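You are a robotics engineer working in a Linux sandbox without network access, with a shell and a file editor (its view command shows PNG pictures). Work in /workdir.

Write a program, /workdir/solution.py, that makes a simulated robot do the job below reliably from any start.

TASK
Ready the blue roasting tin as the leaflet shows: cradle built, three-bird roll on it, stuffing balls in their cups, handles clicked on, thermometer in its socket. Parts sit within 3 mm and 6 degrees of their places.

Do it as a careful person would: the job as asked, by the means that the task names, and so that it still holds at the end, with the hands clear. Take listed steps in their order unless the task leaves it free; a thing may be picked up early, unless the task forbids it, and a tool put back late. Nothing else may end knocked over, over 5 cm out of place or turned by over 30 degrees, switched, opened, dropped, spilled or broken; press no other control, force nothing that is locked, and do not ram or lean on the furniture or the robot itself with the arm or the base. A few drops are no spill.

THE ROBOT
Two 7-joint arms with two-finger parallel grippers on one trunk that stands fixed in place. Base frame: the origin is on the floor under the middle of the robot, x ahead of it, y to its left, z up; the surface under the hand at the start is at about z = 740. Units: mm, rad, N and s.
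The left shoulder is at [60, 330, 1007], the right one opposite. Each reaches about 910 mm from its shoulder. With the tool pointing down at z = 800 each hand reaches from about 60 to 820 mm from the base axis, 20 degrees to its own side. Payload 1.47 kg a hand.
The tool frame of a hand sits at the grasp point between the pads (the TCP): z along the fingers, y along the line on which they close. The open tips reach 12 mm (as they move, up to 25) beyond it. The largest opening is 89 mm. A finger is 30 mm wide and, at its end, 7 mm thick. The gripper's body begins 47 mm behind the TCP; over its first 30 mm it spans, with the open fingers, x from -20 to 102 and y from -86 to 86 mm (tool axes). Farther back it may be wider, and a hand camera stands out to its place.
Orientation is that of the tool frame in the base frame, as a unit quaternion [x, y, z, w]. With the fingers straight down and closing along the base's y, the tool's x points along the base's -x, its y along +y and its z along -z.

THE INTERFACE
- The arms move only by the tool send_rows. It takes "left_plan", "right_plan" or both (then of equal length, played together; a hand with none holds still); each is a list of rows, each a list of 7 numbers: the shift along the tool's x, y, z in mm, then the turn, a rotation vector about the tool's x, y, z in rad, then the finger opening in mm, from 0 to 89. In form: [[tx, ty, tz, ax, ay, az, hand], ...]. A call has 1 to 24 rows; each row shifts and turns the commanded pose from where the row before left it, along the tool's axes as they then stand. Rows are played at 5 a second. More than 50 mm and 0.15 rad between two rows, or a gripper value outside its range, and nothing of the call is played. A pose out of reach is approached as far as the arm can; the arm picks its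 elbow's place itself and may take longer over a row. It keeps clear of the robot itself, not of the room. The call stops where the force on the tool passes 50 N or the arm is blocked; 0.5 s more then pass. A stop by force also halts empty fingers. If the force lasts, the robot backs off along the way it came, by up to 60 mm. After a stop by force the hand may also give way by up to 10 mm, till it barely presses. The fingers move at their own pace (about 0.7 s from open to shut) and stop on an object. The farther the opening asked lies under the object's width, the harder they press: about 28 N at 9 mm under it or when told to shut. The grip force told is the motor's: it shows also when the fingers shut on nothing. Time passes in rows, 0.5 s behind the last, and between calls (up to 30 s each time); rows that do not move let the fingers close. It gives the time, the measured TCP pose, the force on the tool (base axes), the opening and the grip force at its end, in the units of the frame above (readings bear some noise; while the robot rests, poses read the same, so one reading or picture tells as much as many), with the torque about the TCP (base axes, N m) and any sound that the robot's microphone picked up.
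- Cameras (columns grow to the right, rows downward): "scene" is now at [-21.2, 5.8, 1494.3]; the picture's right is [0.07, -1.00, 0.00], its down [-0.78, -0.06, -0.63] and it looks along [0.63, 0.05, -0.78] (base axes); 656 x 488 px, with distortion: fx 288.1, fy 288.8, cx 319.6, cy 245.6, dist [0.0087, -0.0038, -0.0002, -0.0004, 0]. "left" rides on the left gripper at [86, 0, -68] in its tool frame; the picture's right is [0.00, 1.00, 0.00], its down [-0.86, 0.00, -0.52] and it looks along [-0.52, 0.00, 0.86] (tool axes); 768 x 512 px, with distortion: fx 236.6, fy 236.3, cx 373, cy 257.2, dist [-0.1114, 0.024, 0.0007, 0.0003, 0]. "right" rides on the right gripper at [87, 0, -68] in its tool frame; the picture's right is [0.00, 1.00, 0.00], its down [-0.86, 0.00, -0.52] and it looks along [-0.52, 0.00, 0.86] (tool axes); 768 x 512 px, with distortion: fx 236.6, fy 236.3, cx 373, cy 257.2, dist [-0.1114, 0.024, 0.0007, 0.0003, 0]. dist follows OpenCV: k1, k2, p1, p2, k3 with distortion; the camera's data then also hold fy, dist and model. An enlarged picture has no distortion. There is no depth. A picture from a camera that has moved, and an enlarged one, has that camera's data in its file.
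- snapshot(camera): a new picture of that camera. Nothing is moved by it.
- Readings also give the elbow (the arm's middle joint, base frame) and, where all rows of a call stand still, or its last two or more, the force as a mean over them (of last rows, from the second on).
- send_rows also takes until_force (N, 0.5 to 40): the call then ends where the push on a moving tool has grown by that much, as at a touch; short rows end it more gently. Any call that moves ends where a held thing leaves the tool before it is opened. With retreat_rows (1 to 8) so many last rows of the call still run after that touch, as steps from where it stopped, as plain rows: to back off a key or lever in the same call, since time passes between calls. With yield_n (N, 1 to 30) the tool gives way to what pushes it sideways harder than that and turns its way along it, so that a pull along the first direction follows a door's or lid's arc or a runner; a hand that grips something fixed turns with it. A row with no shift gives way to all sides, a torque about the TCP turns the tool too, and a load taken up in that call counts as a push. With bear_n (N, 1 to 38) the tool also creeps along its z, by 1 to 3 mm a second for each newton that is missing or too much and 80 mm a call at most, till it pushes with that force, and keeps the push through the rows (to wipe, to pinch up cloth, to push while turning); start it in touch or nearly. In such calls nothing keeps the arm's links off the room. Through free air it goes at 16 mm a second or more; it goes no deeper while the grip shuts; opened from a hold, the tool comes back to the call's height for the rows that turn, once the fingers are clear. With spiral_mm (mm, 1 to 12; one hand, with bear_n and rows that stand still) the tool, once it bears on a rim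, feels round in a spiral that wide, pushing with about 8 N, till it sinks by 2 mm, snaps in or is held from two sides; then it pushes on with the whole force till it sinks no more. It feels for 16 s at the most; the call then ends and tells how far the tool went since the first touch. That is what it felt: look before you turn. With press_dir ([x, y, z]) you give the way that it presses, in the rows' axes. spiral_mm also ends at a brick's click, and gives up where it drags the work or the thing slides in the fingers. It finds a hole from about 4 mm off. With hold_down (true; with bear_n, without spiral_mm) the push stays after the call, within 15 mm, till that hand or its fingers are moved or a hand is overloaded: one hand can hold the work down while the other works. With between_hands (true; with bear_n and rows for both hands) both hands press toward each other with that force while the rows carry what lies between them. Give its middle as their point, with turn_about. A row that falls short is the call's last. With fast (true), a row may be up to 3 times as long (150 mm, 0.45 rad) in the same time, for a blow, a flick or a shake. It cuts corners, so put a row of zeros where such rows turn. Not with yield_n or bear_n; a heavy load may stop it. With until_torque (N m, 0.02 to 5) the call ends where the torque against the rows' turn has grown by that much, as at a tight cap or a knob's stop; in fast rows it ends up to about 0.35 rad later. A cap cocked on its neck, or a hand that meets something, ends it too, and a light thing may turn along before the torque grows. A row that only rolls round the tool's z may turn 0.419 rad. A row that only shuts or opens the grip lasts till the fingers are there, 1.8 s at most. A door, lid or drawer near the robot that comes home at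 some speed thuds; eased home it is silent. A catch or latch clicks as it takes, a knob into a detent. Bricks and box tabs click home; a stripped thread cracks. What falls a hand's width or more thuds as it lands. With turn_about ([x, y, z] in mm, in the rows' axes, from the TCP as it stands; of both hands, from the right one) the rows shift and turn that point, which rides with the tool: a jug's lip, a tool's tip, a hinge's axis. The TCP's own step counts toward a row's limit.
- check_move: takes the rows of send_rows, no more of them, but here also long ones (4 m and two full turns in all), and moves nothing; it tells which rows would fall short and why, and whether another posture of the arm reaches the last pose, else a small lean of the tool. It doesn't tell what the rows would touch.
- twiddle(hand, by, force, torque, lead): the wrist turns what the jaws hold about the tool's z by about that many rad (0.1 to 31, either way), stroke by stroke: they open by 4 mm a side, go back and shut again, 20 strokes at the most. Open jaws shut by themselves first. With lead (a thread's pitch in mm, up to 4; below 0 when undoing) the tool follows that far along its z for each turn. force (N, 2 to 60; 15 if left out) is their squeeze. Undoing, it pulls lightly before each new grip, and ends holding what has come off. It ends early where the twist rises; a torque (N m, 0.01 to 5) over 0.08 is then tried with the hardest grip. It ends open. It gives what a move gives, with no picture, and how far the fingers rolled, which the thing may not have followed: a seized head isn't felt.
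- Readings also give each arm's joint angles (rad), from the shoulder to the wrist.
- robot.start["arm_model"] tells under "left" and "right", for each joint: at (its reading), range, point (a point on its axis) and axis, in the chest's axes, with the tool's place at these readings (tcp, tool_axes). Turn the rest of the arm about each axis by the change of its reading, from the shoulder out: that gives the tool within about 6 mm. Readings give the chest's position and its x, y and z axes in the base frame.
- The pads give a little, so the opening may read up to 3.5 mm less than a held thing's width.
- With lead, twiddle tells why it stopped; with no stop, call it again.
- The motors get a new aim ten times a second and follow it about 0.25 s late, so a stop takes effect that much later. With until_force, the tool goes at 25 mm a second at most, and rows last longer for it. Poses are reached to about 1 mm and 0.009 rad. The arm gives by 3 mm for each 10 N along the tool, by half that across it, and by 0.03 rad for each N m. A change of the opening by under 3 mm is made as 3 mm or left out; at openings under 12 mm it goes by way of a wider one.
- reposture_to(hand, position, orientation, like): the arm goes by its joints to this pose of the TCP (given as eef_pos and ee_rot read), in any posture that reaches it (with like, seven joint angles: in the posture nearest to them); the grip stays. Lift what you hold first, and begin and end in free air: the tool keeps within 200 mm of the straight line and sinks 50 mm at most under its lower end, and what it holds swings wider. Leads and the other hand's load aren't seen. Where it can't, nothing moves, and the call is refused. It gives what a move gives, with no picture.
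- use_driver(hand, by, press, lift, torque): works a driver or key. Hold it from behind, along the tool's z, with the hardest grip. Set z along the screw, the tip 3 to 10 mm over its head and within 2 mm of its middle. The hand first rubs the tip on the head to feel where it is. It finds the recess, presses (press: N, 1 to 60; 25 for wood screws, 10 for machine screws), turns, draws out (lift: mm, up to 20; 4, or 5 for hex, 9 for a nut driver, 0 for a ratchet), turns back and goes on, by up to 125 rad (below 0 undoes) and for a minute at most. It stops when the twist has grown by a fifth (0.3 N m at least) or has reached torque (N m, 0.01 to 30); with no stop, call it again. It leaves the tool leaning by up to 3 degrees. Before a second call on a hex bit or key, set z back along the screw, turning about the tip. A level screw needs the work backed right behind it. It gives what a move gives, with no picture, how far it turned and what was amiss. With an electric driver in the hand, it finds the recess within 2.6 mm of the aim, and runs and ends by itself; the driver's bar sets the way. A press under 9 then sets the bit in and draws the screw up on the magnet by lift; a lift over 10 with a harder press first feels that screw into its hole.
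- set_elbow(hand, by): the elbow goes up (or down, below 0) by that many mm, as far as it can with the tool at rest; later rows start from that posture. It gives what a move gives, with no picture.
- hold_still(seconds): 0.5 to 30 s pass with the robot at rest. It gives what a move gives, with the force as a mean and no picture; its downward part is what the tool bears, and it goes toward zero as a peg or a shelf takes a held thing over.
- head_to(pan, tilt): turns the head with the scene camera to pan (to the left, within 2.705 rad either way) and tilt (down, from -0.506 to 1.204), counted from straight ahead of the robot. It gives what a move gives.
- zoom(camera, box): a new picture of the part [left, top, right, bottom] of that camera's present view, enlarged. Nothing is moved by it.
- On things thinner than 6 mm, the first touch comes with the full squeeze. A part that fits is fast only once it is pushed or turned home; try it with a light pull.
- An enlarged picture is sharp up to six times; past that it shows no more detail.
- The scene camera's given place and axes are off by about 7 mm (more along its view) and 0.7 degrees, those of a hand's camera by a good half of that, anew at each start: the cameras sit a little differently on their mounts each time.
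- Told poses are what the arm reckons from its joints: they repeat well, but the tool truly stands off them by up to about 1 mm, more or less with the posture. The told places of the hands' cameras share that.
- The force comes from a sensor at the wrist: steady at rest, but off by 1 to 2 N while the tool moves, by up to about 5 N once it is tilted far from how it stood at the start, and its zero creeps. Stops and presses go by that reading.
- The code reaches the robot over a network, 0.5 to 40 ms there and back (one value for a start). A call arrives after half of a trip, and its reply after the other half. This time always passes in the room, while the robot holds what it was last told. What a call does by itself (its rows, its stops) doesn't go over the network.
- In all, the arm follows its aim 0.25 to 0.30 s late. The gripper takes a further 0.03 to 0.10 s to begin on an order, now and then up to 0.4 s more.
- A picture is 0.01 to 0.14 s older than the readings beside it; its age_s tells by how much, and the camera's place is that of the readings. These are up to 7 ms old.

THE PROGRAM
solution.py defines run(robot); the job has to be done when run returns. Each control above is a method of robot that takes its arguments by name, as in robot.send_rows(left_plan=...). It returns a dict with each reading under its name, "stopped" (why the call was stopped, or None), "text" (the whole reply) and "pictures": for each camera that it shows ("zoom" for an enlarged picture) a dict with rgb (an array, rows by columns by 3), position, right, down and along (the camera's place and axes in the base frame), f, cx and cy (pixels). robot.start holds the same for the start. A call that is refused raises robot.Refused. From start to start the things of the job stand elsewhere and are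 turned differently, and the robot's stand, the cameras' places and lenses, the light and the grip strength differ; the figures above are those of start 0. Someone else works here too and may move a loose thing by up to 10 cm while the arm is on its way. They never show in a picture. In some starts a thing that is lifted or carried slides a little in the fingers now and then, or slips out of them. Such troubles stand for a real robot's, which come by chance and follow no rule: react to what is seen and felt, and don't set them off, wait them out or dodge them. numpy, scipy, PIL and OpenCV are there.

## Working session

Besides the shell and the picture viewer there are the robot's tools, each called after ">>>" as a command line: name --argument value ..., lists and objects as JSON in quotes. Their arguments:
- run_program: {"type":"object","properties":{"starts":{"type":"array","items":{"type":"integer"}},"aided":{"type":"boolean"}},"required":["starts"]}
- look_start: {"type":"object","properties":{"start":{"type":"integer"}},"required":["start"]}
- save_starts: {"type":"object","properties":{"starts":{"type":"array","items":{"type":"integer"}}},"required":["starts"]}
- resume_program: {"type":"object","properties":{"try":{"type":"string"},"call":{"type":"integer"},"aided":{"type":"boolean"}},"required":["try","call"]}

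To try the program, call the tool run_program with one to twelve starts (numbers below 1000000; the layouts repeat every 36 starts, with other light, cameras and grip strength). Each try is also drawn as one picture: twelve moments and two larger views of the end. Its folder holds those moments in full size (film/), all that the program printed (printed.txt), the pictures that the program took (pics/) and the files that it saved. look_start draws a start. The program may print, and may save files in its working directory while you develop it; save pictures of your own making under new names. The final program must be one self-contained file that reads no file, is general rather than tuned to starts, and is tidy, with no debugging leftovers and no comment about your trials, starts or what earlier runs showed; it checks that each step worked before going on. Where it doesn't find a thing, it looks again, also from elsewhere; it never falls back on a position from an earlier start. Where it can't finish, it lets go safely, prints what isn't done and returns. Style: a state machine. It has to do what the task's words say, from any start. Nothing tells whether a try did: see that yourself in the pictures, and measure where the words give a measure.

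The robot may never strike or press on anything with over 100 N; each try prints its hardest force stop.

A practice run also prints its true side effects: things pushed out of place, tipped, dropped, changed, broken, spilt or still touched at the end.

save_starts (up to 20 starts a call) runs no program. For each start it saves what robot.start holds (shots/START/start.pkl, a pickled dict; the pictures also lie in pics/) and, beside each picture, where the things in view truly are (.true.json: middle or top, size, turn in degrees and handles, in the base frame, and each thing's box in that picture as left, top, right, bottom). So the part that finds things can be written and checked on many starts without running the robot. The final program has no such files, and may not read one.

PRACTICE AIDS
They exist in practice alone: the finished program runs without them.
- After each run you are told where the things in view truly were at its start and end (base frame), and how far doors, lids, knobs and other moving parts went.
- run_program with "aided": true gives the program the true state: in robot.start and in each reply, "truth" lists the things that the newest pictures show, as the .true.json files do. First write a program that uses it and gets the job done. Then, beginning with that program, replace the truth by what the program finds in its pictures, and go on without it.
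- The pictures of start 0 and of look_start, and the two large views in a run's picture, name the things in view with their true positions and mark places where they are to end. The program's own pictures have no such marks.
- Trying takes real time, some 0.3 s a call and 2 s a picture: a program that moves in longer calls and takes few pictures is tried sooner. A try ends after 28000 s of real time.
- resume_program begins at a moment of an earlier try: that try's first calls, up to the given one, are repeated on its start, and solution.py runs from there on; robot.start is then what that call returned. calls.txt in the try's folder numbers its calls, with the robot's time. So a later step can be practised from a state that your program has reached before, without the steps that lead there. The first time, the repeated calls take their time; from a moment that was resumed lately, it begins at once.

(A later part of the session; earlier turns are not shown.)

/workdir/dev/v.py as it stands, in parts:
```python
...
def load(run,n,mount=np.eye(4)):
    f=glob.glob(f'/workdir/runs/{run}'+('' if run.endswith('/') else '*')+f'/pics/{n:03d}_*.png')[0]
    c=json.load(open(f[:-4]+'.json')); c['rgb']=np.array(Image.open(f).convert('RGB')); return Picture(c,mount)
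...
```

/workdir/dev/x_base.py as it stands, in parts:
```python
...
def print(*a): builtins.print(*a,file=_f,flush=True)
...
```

```bash
cd /workdir; ls runs/*/grip.pkl; python3 - <<'EOF'
import glob,pickle
for f in sorted(glob.glob('/workdir/runs/*/grip.pkl')):
    g=pickle.load(open(f,'rb')); print(f.split('/')[-2],len(g))
    from collections import defaultdict
    D=defaultdict(list)
    for k,v in g: D[k].append(v)
    for k,vs in D.items():
        odd=[v for v in vs if not(3.5<v[-1][2]<7.9 and 3.5<v[-2][2]<7.9)]
        print('  ',k,len(vs),'odd',len(odd),[[x[1:] for x in v[1:]] for v in odd[:4]], 'typ',[x[1:] for x in vs[0]])
EOF
```

```text
runs/031_start0/grip.pkl
runs/031_start7/grip.pkl
runs/032_start0/grip.pkl
runs/032_start3/grip.pkl
runs/032_start7/grip.pkl
runs/033_start14/grip.pkl
runs/033_start17/grip.pkl
runs/033_start39/grip.pkl
runs/033_start43/grip.pkl
runs/033_start5/grip.pkl
runs/033_start7/grip.pkl
runs/034_start14/grip.pkl
runs/034_start43/grip.pkl
runs/034_start5/grip.pkl
runs/034_start7/grip.pkl
runs/035_start14/grip.pkl
runs/035_start7/grip.pkl
runs/036_start14/grip.pkl
runs/036_start5/grip.pkl
runs/036_start7/grip.pkl
031_start0 120
   A 40 odd 40 [[(46.0, 0.0), (46.0, 0.1), (46.0, 0.0)], [(46.4, 0.1), (46.4, 0.1), (46.4, 0.0)], [(46.4, 0.1), (46.4, 0.0), (46.4, 0.0)], [(46.0, 0.1), (46.0, 0.1), (46.0, 0.1)]] typ [(69.9, 0.1), (46.0, 0.0), (46.0, 0.1), (46.0, 0.0)]
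   B 40 odd 40 [[(58.0, 0.0), (46.4, 0.1), (46.4, 0.1), (46.4, 0.0)], [(58.4, 0.1), (46.4, 0.1), (46.4, 0.0), (46.4, 0.2)], [(58.4, 0.0), (46.0, 0.1), (46.0, 0.1), (46.0, 0.0)], [(58.0, 0.0), (46.4, 0.1), (46.4, 0.0), (46.4, 0.0)]] typ [(69.9, 0.0), (58.0, 0.0), (46.4, 0.1), (46.4, 0.1), (46.4, 0.0)]
   C 40 odd 40 [[(58.4, 0.1), (55.2, 0.0), (52.5, 0.1), (49.1, 0.1), (46.4, 0.0), (46.4, 0.1)], [(58.4, 0.0), (55.2, 0.0), (52.5, 0.0), (49.1, 0.0), (46.4, 0.0), (46.4, 0.1)], [(58.0, 0.1), (55.2, 0.0), (52.1, 0.1), (49.1, 0.0), (46.0, 0.0), (46.0, 0.0)], [(58.4, 0.1), (55.2, 0.0), (52.5, 0.0), (49.1, 0.1), (46.4, 0.0), (46.4, 0.0)]] typ [(70.3, 0.1), (58.4, 0.1), (55.2, 0.0), (52.5, 0.1), (49.1, 0.1), (46.4, 0.0), (46.4, 0.1)]
031_start7 120
   A 40 odd 40 [[(46.0, 0.1), (46.0, 0.1), (46.0, 0.0)], [(46.4, 0.1), (46.4, 0.1), (46.4, 0.0)], [(46.8, 0.0), (46.8, 0.0), (46.8, 0.0)], [(46.8, 0.1), (46.8, 0.0), (46.8, 0.1)]] typ [(69.9, 0.1), (46.0, 0.1), (46.0, 0.1), (46.0, 0.0)]
   B 40 odd 40 [[(58.0, 0.1), (46.4, 0.0), (46.4, 0.1), (46.4, 0.1)], [(58.4, 0.2), (46.8, 0.1), (46.8, 0.1), (46.8, 0.1)], [(58.8, 0.1), (46.8, 0.1), (46.8, 0.0), (46.8, 0.0)], [(58.8, 0.0), (46.8, 0.0), (46.8, 0.1), (46.8, 0.1)]] typ [(70.9, 0.1), (58.0, 0.1), (46.4, 0.0), (46.4, 0.1), (46.4, 0.1)]
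   C 40 odd 40 [[(58.4, 0.0), (55.6, 0.1), (52.4, 0.0), (49.7, 0.0), (46.4, 0.1), (46.4, 0.0)], [(58.8, 0.0), (55.6, 0.0), (52.8, 0.1), (49.7, 0.0), (46.8, 0.0), (46.8, 0.3)], [(58.8, 0.1), (55.6, 0.1), (52.8, 0.0), (49.7, 0.1), (46.8, 0.1), (46.8, 0.1)], [(58.8, 0.0), (55.6, 0.1), (52.4, 0.1), (49.7, 0.0), (46.4, 0.1), (46.4, 0.0)]] typ [(70.5, 0.1), (58.4, 0.0), (55.6, 0.1), (52.4, 0.0), (49.7, 0.0), (46.4, 0.1), (46.4, 0.0)]
032_start0 150
   A 50 odd 0 [] typ [(69.9, 0.0), (48.1, 5.6), (48.1, 5.1), (48.1, 4.9)]
   B 50 odd 0 [] typ [(70.8, 0.1), (58.8, 0.1), (48.1, 4.7), (48.1, 4.6), (48.1, 4.5)]
   C 50 odd 0 [] typ [(70.8, 0.1), (58.8, 0.1), (53.5, 12.4), (48.7, 15.8), (50.4, 3.0), (48.1, 4.4), (48.1, 4.4)]
032_start3 150
   A 50 odd 0 [] typ [(69.9, 0.0), (47.6, 5.4), (47.6, 4.9), (48.1, 4.6)]
   B 50 odd 0 [] typ [(70.7, 0.0), (58.8, 0.1), (47.6, 5.6), (47.6, 5.6), (47.6, 4.7)]
   C 50 odd 1 [[(58.0, 0.1), (55.9, 2.7), (54.1, 2.6), (50.7, 2.9), (48.4, 4.4), (48.4, 3.5)]] typ [(70.5, 0.0), (58.5, 0.1), (56.4, 2.3), (53.3, 2.8), (50.4, 3.3), (48.1, 4.4), (48.1, 4.5)]
032_start7 150
   A 50 odd 43 [[(47.2, 5.1), (48.4, 4.0), (47.6, 2.8)], [(47.6, 2.9), (47.6, 3.1), (47.6, 3.3)], [(49.1, 2.2), (47.2, 3.1), (47.2, 1.8)], [(47.6, 3.4), (47.6, 3.3), (47.2, 2.1)]] typ [(69.9, 0.1), (47.6, 5.1), (47.6, 5.4), (48.0, 5.1)]
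   B 50 odd 41 [[(58.4, 0.0), (49.1, 9.1), (48.0, 4.7), (46.8, 2.4)], [(58.0, 0.0), (45.6, 3.6), (45.6, 3.5), (45.6, 3.1)], [(58.8, 0.1), (48.8, 3.8), (49.1, 7.0), (47.2, 3.0)], [(58.8, 0.1), (45.6, 4.1), (45.2, 3.9), (45.2, 3.4)]] typ [(70.9, 0.0), (58.8, 0.2), (46.4, 15.2), (48.0, 6.8), (48.0, 6.1)]
   C 50 odd 42 [[(58.4, 0.0), (55.2, 0.0), (52.4, 0.5), (50.4, 2.1), (50.1, 2.1), (46.8, 5.3)], [(58.8, 0.0), (55.6, 0.0), (52.4, 0.1), (49.7, 2.2), (48.4, 7.2), (49.7, 8.5)], [(58.8, 0.0), (55.6, 0.0), (52.8, 0.2), (49.7, 2.3), (48.0, 4.8), (46.8, 2.6)], [(58.4, 0.0), (55.6, 0.1), (52.4, 0.1), (49.1, 2.1), (46.4, 2.9), (46.4, 3.0)]] typ [(70.5, 0.0), (58.4, 0.0), (55.2, 0.0), (52.4, 0.5), (50.4, 2.1), (50.1, 2.1), (46.8, 5.3)]
033_start14 150
   (89, 46.5) 30 odd 29 [[(45.9, 4.0), (45.9, 3.1)], [(47.7, 2.8), (47.7, 3.9)], [(44.7, 3.1), (44.7, 3.0)], [(47.1, 3.3), (47.1, 2.7)]] typ [(88.8, 0.1), (47.1, 5.5), (47.1, 5.0)]
   (70.5, 45.3) 30 odd 23 [[(45.9, 3.3), (45.9, 3.5)], [(45.9, 6.0), (46.5, 3.5)], [(45.9, 2.8), (45.9, 3.0)], [(46.5, 3.5), (46.5, 3.4)]] typ [(69.9, 0.1), (46.8, 6.9), (46.8, 7.1)]
   (70.5, 46.5) 30 odd 29 [[(46.5, 14.5), (48.3, 4.8)], [(47.1, 2.8), (47.1, 3.1)], [(45.3, 2.7), (45.3, 2.9)], [(47.7, 4.1), (47.1, 3.4)]] typ [(70.8, 0.0), (46.5, 14.5), (48.3, 4.8)]
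   (62, 46.5) 30 odd 27 [[(47.1, 2.5), (47.1, 2.9)], [(47.1, 3.1), (47.1, 2.6)], [(47.7, 3.7), (48.0, 3.2)], [(47.1, 2.6), (47.1, 2.7)]] typ [(62.1, 0.0), (47.1, 2.5), (47.1, 2.9)]
   (70.5, 48) 30 odd 30 [[(48.3, 2.0), (48.3, 2.0)], [(46.5, 3.4), (46.5, 3.4)], [(48.9, 2.6), (48.9, 2.6)], [(47.7, 1.8), (47.7, 2.2)]] typ [(69.9, 0.0), (48.3, 2.0), (48.3, 2.0)]
033_start17 150
   (89, 46.5) 30 odd 0 [] typ [(88.8, 0.1), (48.0, 5.1), (48.0, 4.7)]
   (70.5, 45.3) 30 odd 0 [] typ [(70.1, 0.1), (47.3, 6.2), (47.3, 5.8)]
   (70.5, 46.5) 30 odd 0 [] typ [(70.1, 0.1), (48.0, 4.7), (48.0, 4.8)]
   (62, 46.5) 30 odd 0 [] typ [(61.7, 0.0), (48.5, 4.2), (48.5, 4.1)]
   (70.5, 48) 30 odd 15 [[(49.7, 3.5), (49.2, 3.6)], [(49.7, 3.2), (49.7, 3.8)], [(49.2, 4.3), (49.2, 3.3)], [(49.2, 3.7), (49.2, 3.2)]] typ [(70.3, 0.2), (49.7, 3.5), (49.2, 3.6)]
033_start39 150
   (89, 46.5) 30 odd 0 [] typ [(88.9, 0.0), (48.6, 4.6), (48.6, 4.4)]
   (70.5, 45.3) 30 odd 0 [] typ [(70.7, 0.1), (47.5, 5.2), (47.5, 5.7)]
   (70.5, 46.5) 30 odd 0 [] typ [(70.3, 0.1), (48.3, 4.9), (48.3, 5.2)]
   (62, 46.5) 30 odd 0 [] typ [(62.3, 0.0), (47.9, 5.1), (47.9, 4.9)]
   (70.5, 48) 30 odd 12 [[(49.0, 3.4), (49.0, 4.0)], [(49.8, 3.5), (49.8, 4.0)], [(49.0, 3.1), (49.8, 4.3)], [(49.0, 3.0), (49.0, 3.5)]] typ [(69.9, 0.1), (49.8, 4.0), (49.8, 4.4)]
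033_start43 150
   (89, 46.5) 30 odd 26 [[(47.1, 2.5), (47.1, 2.6)], [(47.1, 2.7), (47.1, 3.0)], [(46.4, 3.5), (46.4, 3.1)], [(46.7, 2.8), (46.7, 2.5)]] typ [(88.7, 0.2), (48.1, 4.2), (48.1, 5.2)]
   (70.5, 45.3) 30 odd 27 [[(46.0, 3.1), (46.4, 3.6)], [(46.4, 2.8), (46.4, 3.7)], [(46.0, 3.8), (40.9, 0.0)], [(46.4, 2.8), (46.4, 2.7)]] typ [(69.9, 0.1), (47.1, 5.7), (47.1, 5.8)]
   (70.5, 46.5) 30 odd 29 [[(47.7, 3.4), (47.1, 2.4)], [(47.7, 2.5), (47.7, 2.8)], [(48.8, 4.4), (46.0, 2.7)], [(47.1, 2.7), (47.1, 2.9)]] typ [(69.9, 0.1), (48.1, 4.6), (48.1, 5.2)]
   (62, 46.5) 30 odd 29 [[(47.1, 2.4), (47.7, 2.7)], [(47.7, 2.9), (47.7, 3.2)], [(46.7, 2.5), (47.1, 2.8)], [(47.1, 2.7), (47.1, 3.0)]] typ [(61.9, 0.0), (47.7, 6.0), (46.4, 3.8)]
   (70.5, 48) 30 odd 30 [[(47.1, 15.8), (48.8, 2.9)], [(48.8, 2.8), (48.5, 2.7)], [(48.5, 3.2), (48.5, 2.0)], [(48.8, 2.4), (48.8, 2.4)]] typ [(70.5, 0.0), (47.1, 15.8), (48.8, 2.9)]
033_start5 150
   (89, 46.5) 30 odd 28 [[(42.0, 13.0), (47.2, 5.9)], [(47.2, 2.3), (47.2, 2.3)], [(47.2, 2.7), (47.5, 2.6)], [(43.5, 15.4), (47.5, 5.6)]] typ [(88.8, 0.0), (47.5, 5.0), (47.5, 5.0)]
   (70.5, 45.3) 30 odd 27 [[(46.8, 5.3), (45.5, 2.5)], [(46.0, 3.0), (46.5, 2.9)], [(46.0, 3.7), (46.0, 2.4)], [(47.5, 4.6), (45.5, 3.2)]] typ [(70.8, 0.1), (46.5, 4.0), (46.8, 6.2)]
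   (70.5, 46.5) 30 odd 29 [[(46.5, 3.3), (46.0, 2.8)], [(47.5, 2.7), (47.5, 2.7)], [(46.5, 2.6), (46.5, 2.2)], [(47.5, 2.5), (47.5, 2.6)]] typ [(70.8, 0.1), (47.5, 5.4), (47.5, 5.3)]
   (62, 46.5) 30 odd 29 [[(47.5, 3.8), (47.5, 3.5)], [(47.5, 2.8), (47.5, 3.0)], [(47.5, 2.6), (47.5, 2.4)], [(48.5, 6.0), (47.2, 2.4)]] typ [(62.5, 0.1), (47.5, 5.1), (47.5, 4.6)]
   (70.5, 48) 30 odd 30 [[(49.2, 4.1), (48.8, 3.4)], [(48.5, 2.6), (48.5, 2.6)], [(48.5, 2.2), (48.5, 2.7)], [(48.5, 2.2), (48.8, 1.9)]] typ [(70.5, 0.1), (49.2, 4.1), (48.8, 3.4)]
033_start7 150
   (89, 46.5) 30 odd 28 [[(48.0, 7.6), (48.4, 3.2)], [(47.6, 2.6), (47.6, 2.3)], [(45.2, 3.6), (45.2, 3.4)], [(47.2, 2.5), (47.2, 2.9)]] typ [(88.8, 0.0), (48.0, 7.6), (48.4, 3.2)]
   (70.5, 45.3) 30 odd 25 [[(48.8, 2.7), (47.6, 5.2)], [(41.6, 13.4), (46.8, 6.4)], [(45.6, 2.7), (45.6, 2.8)], [(46.8, 3.6), (46.8, 3.1)]] typ [(70.5, 0.0), (48.8, 2.7), (47.6, 5.2)]
   (70.5, 46.5) 30 odd 27 [[(47.6, 2.7), (47.6, 3.0)], [(48.0, 2.3), (47.6, 2.4)], [(49.1, 2.2), (50.1, 0.0)], [(47.2, 1.8), (47.2, 2.5)]] typ [(70.5, 0.1), (47.6, 2.7), (47.6, 3.0)]
   (62, 46.5) 30 odd 28 [[(42.8, 12.7), (47.6, 6.7)], [(46.0, 2.3), (45.6, 2.9)], [(47.6, 3.8), (47.6, 2.9)], [(47.6, 2.4), (47.6, 2.7)]] typ [(61.6, 0.1), (47.2, 4.4), (47.6, 6.3)]
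   (70.5, 48) 30 odd 30 [[(48.8, 3.1), (48.8, 2.4)], [(49.1, 2.3), (48.8, 2.3)], [(48.8, 2.1), (48.8, 2.4)], [(48.8, 2.7), (48.4, 2.5)]] typ [(70.9, 0.2), (48.8, 3.1), (48.8, 2.4)]
034_start14 120
   M2 40 odd 28 [[(50.1, 7.5), (45.6, 3.3), (45.6, 3.5)], [(47.1, 3.1), (47.1, 3.4), (47.1, 3.8)], [(47.1, 3.7), (47.1, 3.2), (47.1, 3.4)], [(47.1, 2.8), (47.1, 2.9), (47.1, 2.8)]] typ [(69.9, 0.0), (47.7, 4.9), (47.7, 5.1), (47.7, 4.4)]
   M1 40 odd 34 [[(57.9, 0.0), (55.2, 0.1), (52.5, 0.1), (49.2, 2.4), (45.9, 3.2), (45.9, 3.4)], [(57.9, 0.1), (55.2, 0.0), (51.9, 0.6), (50.7, 1.2), (47.7, 2.3), (47.1, 2.3)], [(57.9, 0.1), (55.2, 0.0), (51.9, 0.1), (49.2, 2.4), (45.9, 2.7), (46.5, 3.0)], [(58.5, 0.0), (55.5, 0.2), (52.5, 0.0), (49.5, 3.8), (45.6, 3.7), (45.6, 3.4)]] typ [(69.9, 0.0), (57.9, 0.0), (55.2, 0.1), (52.5, 0.1), (49.2, 2.4), (45.9, 3.2), (45.9, 3.4)]
   M4 40 odd 38 [[(52.8, 0.0), (48.9, 1.7), (45.9, 3.2), (45.9, 3.2)], [(52.8, 0.0), (50.4, 0.3), (44.7, 3.7), (44.7, 3.1)], [(53.7, 0.0), (50.4, 1.9), (48.9, 4.2), (45.9, 2.2)], [(53.1, 0.0), (50.1, 0.5), (44.7, 3.8), (44.7, 3.0)]] typ [(69.9, 0.0), (52.8, 0.0), (48.9, 1.7), (45.9, 3.2), (45.9, 3.2)]
034_start43 120
   M1 40 odd 29 [[(58.7, 0.0), (55.7, 0.1), (52.1, 2.9), (51.1, 6.3), (43.5, 19.0), (47.7, 3.7)], [(58.3, 0.0), (55.3, 0.0), (53.2, 2.0), (49.2, 2.5), (46.4, 2.7), (46.4, 3.0)], [(58.3, 0.1), (55.7, 0.0), (53.2, 1.4), (48.8, 2.3), (46.4, 3.3), (46.0, 3.1)], [(58.0, 0.0), (55.3, 0.0), (52.8, 1.9), (50.4, 2.4), (48.5, 3.8), (46.7, 2.7)]] typ [(70.9, 0.2), (58.7, 0.0), (52.1, 16.5), (53.2, 2.3), (49.2, 3.5), (47.1, 5.2), (47.1, 5.1)]
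   M4 40 odd 37 [[(53.2, 0.1), (50.0, 2.7), (46.0, 2.9), (46.4, 2.4)], [(53.2, 0.0), (49.6, 1.7), (47.1, 3.2), (46.7, 2.1)], [(53.6, 0.1), (50.7, 2.5), (45.6, 3.9), (45.6, 3.4)], [(53.6, 0.0), (50.4, 1.7), (45.6, 3.7), (45.6, 3.2)]] typ [(69.9, 0.1), (53.2, 0.1), (50.0, 2.7), (46.0, 2.9), (46.4, 2.4)]
   M2 40 odd 40 [[(47.7, 2.5), (47.7, 3.0), (47.1, 2.5)], [(47.7, 2.7), (47.1, 3.2), (47.1, 2.3)], [(47.7, 3.2), (47.1, 2.4), (47.1, 3.1)], [(47.7, 3.0), (47.1, 2.3), (47.1, 2.7)]] typ [(70.5, 0.0), (47.7, 2.5), (47.7, 3.0), (47.1, 2.5)]
034_start5 120
   M2 40 odd 19 [[(48.5, 5.4), (47.5, 3.6), (47.5, 3.1)], [(48.0, 3.8), (46.5, 1.2), (46.0, 5.2)], [(47.5, 3.7), (47.5, 3.2), (47.5, 3.9)], [(49.2, 3.1), (46.5, 3.1), (46.5, 2.3)]] typ [(70.0, 0.0), (48.0, 4.4), (48.0, 4.6), (48.0, 4.8)]
   M1 40 odd 37 [[(58.5, 0.1), (55.5, 0.1), (52.5, 0.0), (49.5, 2.3), (47.2, 5.8), (46.0, 2.9)], [(58.0, 0.0), (55.2, 0.1), (52.5, 0.7), (49.5, 2.6), (46.5, 3.2), (46.5, 2.7)], [(58.5, 0.1), (55.5, 0.0), (52.5, 0.0), (46.8, 16.1), (46.5, 3.3), (46.5, 2.8)], [(58.0, 0.0), (54.8, 0.1), (52.5, 1.0), (49.5, 2.2), (46.5, 2.4), (46.5, 2.5)]] typ [(70.5, 0.1), (58.5, 0.1), (55.5, 0.1), (52.5, 0.0), (49.5, 2.3), (47.2, 5.8), (46.0, 2.9)]
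   M4 40 odd 39 [[(53.2, 0.0), (50.5, 0.0), (46.5, 3.2), (46.5, 2.7)], [(53.2, 0.0), (50.0, 0.0), (45.5, 2.7), (45.5, 2.9)], [(53.5, 0.0), (49.2, 2.1), (46.0, 2.2), (46.0, 2.6)], [(53.2, 0.0), (50.0, 0.1), (46.5, 2.5), (46.8, 3.3)]] typ [(70.0, 0.0), (53.2, 0.0), (50.5, 0.0), (46.5, 3.2), (46.5, 2.7)]
034_start7 120
   M1 40 odd 31 [[(58.8, 0.1), (56.4, 0.8), (51.6, 3.5), (52.0, 4.8), (44.5, 16.3), (48.8, 8.3)], [(58.8, 0.1), (55.6, 0.0), (52.8, 0.1), (49.1, 2.1), (45.6, 3.1), (45.6, 3.0)], [(58.0, 0.1), (55.2, 0.1), (52.4, 0.0), (48.8, 2.6), (46.8, 2.4), (46.8, 2.5)], [(58.8, 0.0), (55.6, 0.0), (52.8, 0.1), (50.4, 1.3), (44.5, 17.4), (50.1, 9.9)]] typ [(70.9, 0.1), (58.8, 0.1), (56.4, 0.8), (51.6, 3.5), (52.0, 4.8), (44.5, 16.3), (48.8, 8.3)]
   M4 40 odd 33 [[(53.6, 0.1), (50.8, 1.4), (49.1, 1.1), (48.0, 6.0)], [(53.2, 0.1), (50.1, 2.4), (46.8, 5.7), (48.4, 3.5)], [(53.6, 0.0), (50.8, 2.2), (49.7, 8.9), (49.7, 5.3)], [(53.2, 0.1), (49.7, 2.4), (47.6, 5.1), (46.4, 2.7)]] typ [(70.5, 0.1), (53.6, 0.1), (50.8, 1.4), (49.1, 1.1), (48.0, 6.0)]
   M2 40 odd 37 [[(47.6, 2.9), (47.6, 3.3), (47.6, 2.6)], [(44.9, 4.4), (44.9, 3.5), (44.9, 3.4)], [(48.8, 8.0), (46.4, 2.0), (46.4, 2.8)], [(46.8, 7.2), (48.4, 5.0), (46.8, 2.1)]] typ [(69.9, 0.1), (47.6, 2.9), (47.6, 3.3), (47.6, 2.6)]
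035_start14 40
   M5 40 odd 9 [[(70.8, 0.1), (47.7, 11.1), (47.7, 8.2), (47.1, 2.4), (47.1, 2.5), (47.1, 2.5)], [(69.9, 0.0), (48.0, 5.2), (48.0, 5.0), (46.8, 10.0), (45.9, 4.1), (45.6, 3.4)], [(70.8, 0.0), (49.2, 0.1), (45.9, 2.7), (45.9, 3.1), (45.9, 3.3), (45.9, 3.2)], [(70.8, 0.0), (44.4, 0.1), (55.2, 0.2), (42.9, 0.0), (48.3, 4.5), (45.9, 2.2)]] typ [(69.9, 0.2), (69.9, 0.1), (48.0, 5.6), (48.0, 4.7), (48.0, 5.0), (48.0, 4.9), (48.0, 5.7)]
035_start7 40
   M5 40 odd 12 [[(70.5, 0.1), (46.8, 6.7), (48.8, 7.1), (46.8, 3.2), (46.8, 2.6), (46.8, 3.2)], [(70.5, 0.1), (47.6, 6.5), (47.2, 3.6), (46.8, 2.6), (46.8, 2.2), (46.8, 2.1)], [(70.9, 0.1), (42.8, 13.7), (44.5, 16.7), (46.8, 4.3), (47.2, 2.5), (47.2, 2.0)], [(70.5, 0.1), (46.8, 6.6), (45.6, 14.5), (47.2, 4.3), (46.4, 2.9), (46.4, 3.0)]] typ [(70.9, 0.1), (70.9, 0.1), (47.6, 5.7), (48.0, 5.5), (48.0, 5.1), (47.6, 5.5), (47.6, 5.5)]
036_start14 50
   45 50 odd 29 [[(43.5, 21.0), (48.3, 2.8)], [(48.3, 2.6), (48.3, 1.0)], [(44.1, 3.3), (44.1, 3.7)], [(45.9, 2.8), (45.9, 2.6)]] typ [(69.9, 0.1), (43.5, 21.0), (48.3, 2.8)]
036_start5 50
   45 50 odd 0 [] typ [(70.0, 0.1), (46.8, 5.9), (46.8, 5.2)]
036_start7 50
   45 50 odd 3 [[(46.0, 8.8), (46.8, 5.4)], [(46.0, 8.2), (46.4, 6.0)], [(46.0, 8.4), (46.8, 4.6)]] typ [(69.9, 0.0), (46.8, 6.5), (46.8, 6.3)]
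```

```bash
cd /workdir && ls && wc -l src/*.py && ls runs | tail -30
```

```text
build.py
dev
m1.png
m2.png
mont.py
pics
runs
shots
solution.py
src
start0
    82 src/10_geom.py
    47 src/15_dev.py
   128 src/20_shape.py
   128 src/25_parts.py
   166 src/27_kinds.py
   210 src/30_picture.py
   205 src/35_find.py
   153 src/40_arm.py
   185 src/50_hand.py
   262 src/60_world.py
   306 src/70_plan.py
   592 src/80_job.py
  2464 total
034_start7
035_start14
035_start7
036_start14
036_start5
036_start7
037_start14
037_start50
038_start14
039_start14
040_start0
040_start1
040_start11
040_start12
040_start16
040_start17
040_start2
040_start5
040_start7
040_start9
041_start12
042_start10
042_start13
042_start14
042_start15
042_start3
042_start4
042_start6
042_start8
043_start14
```

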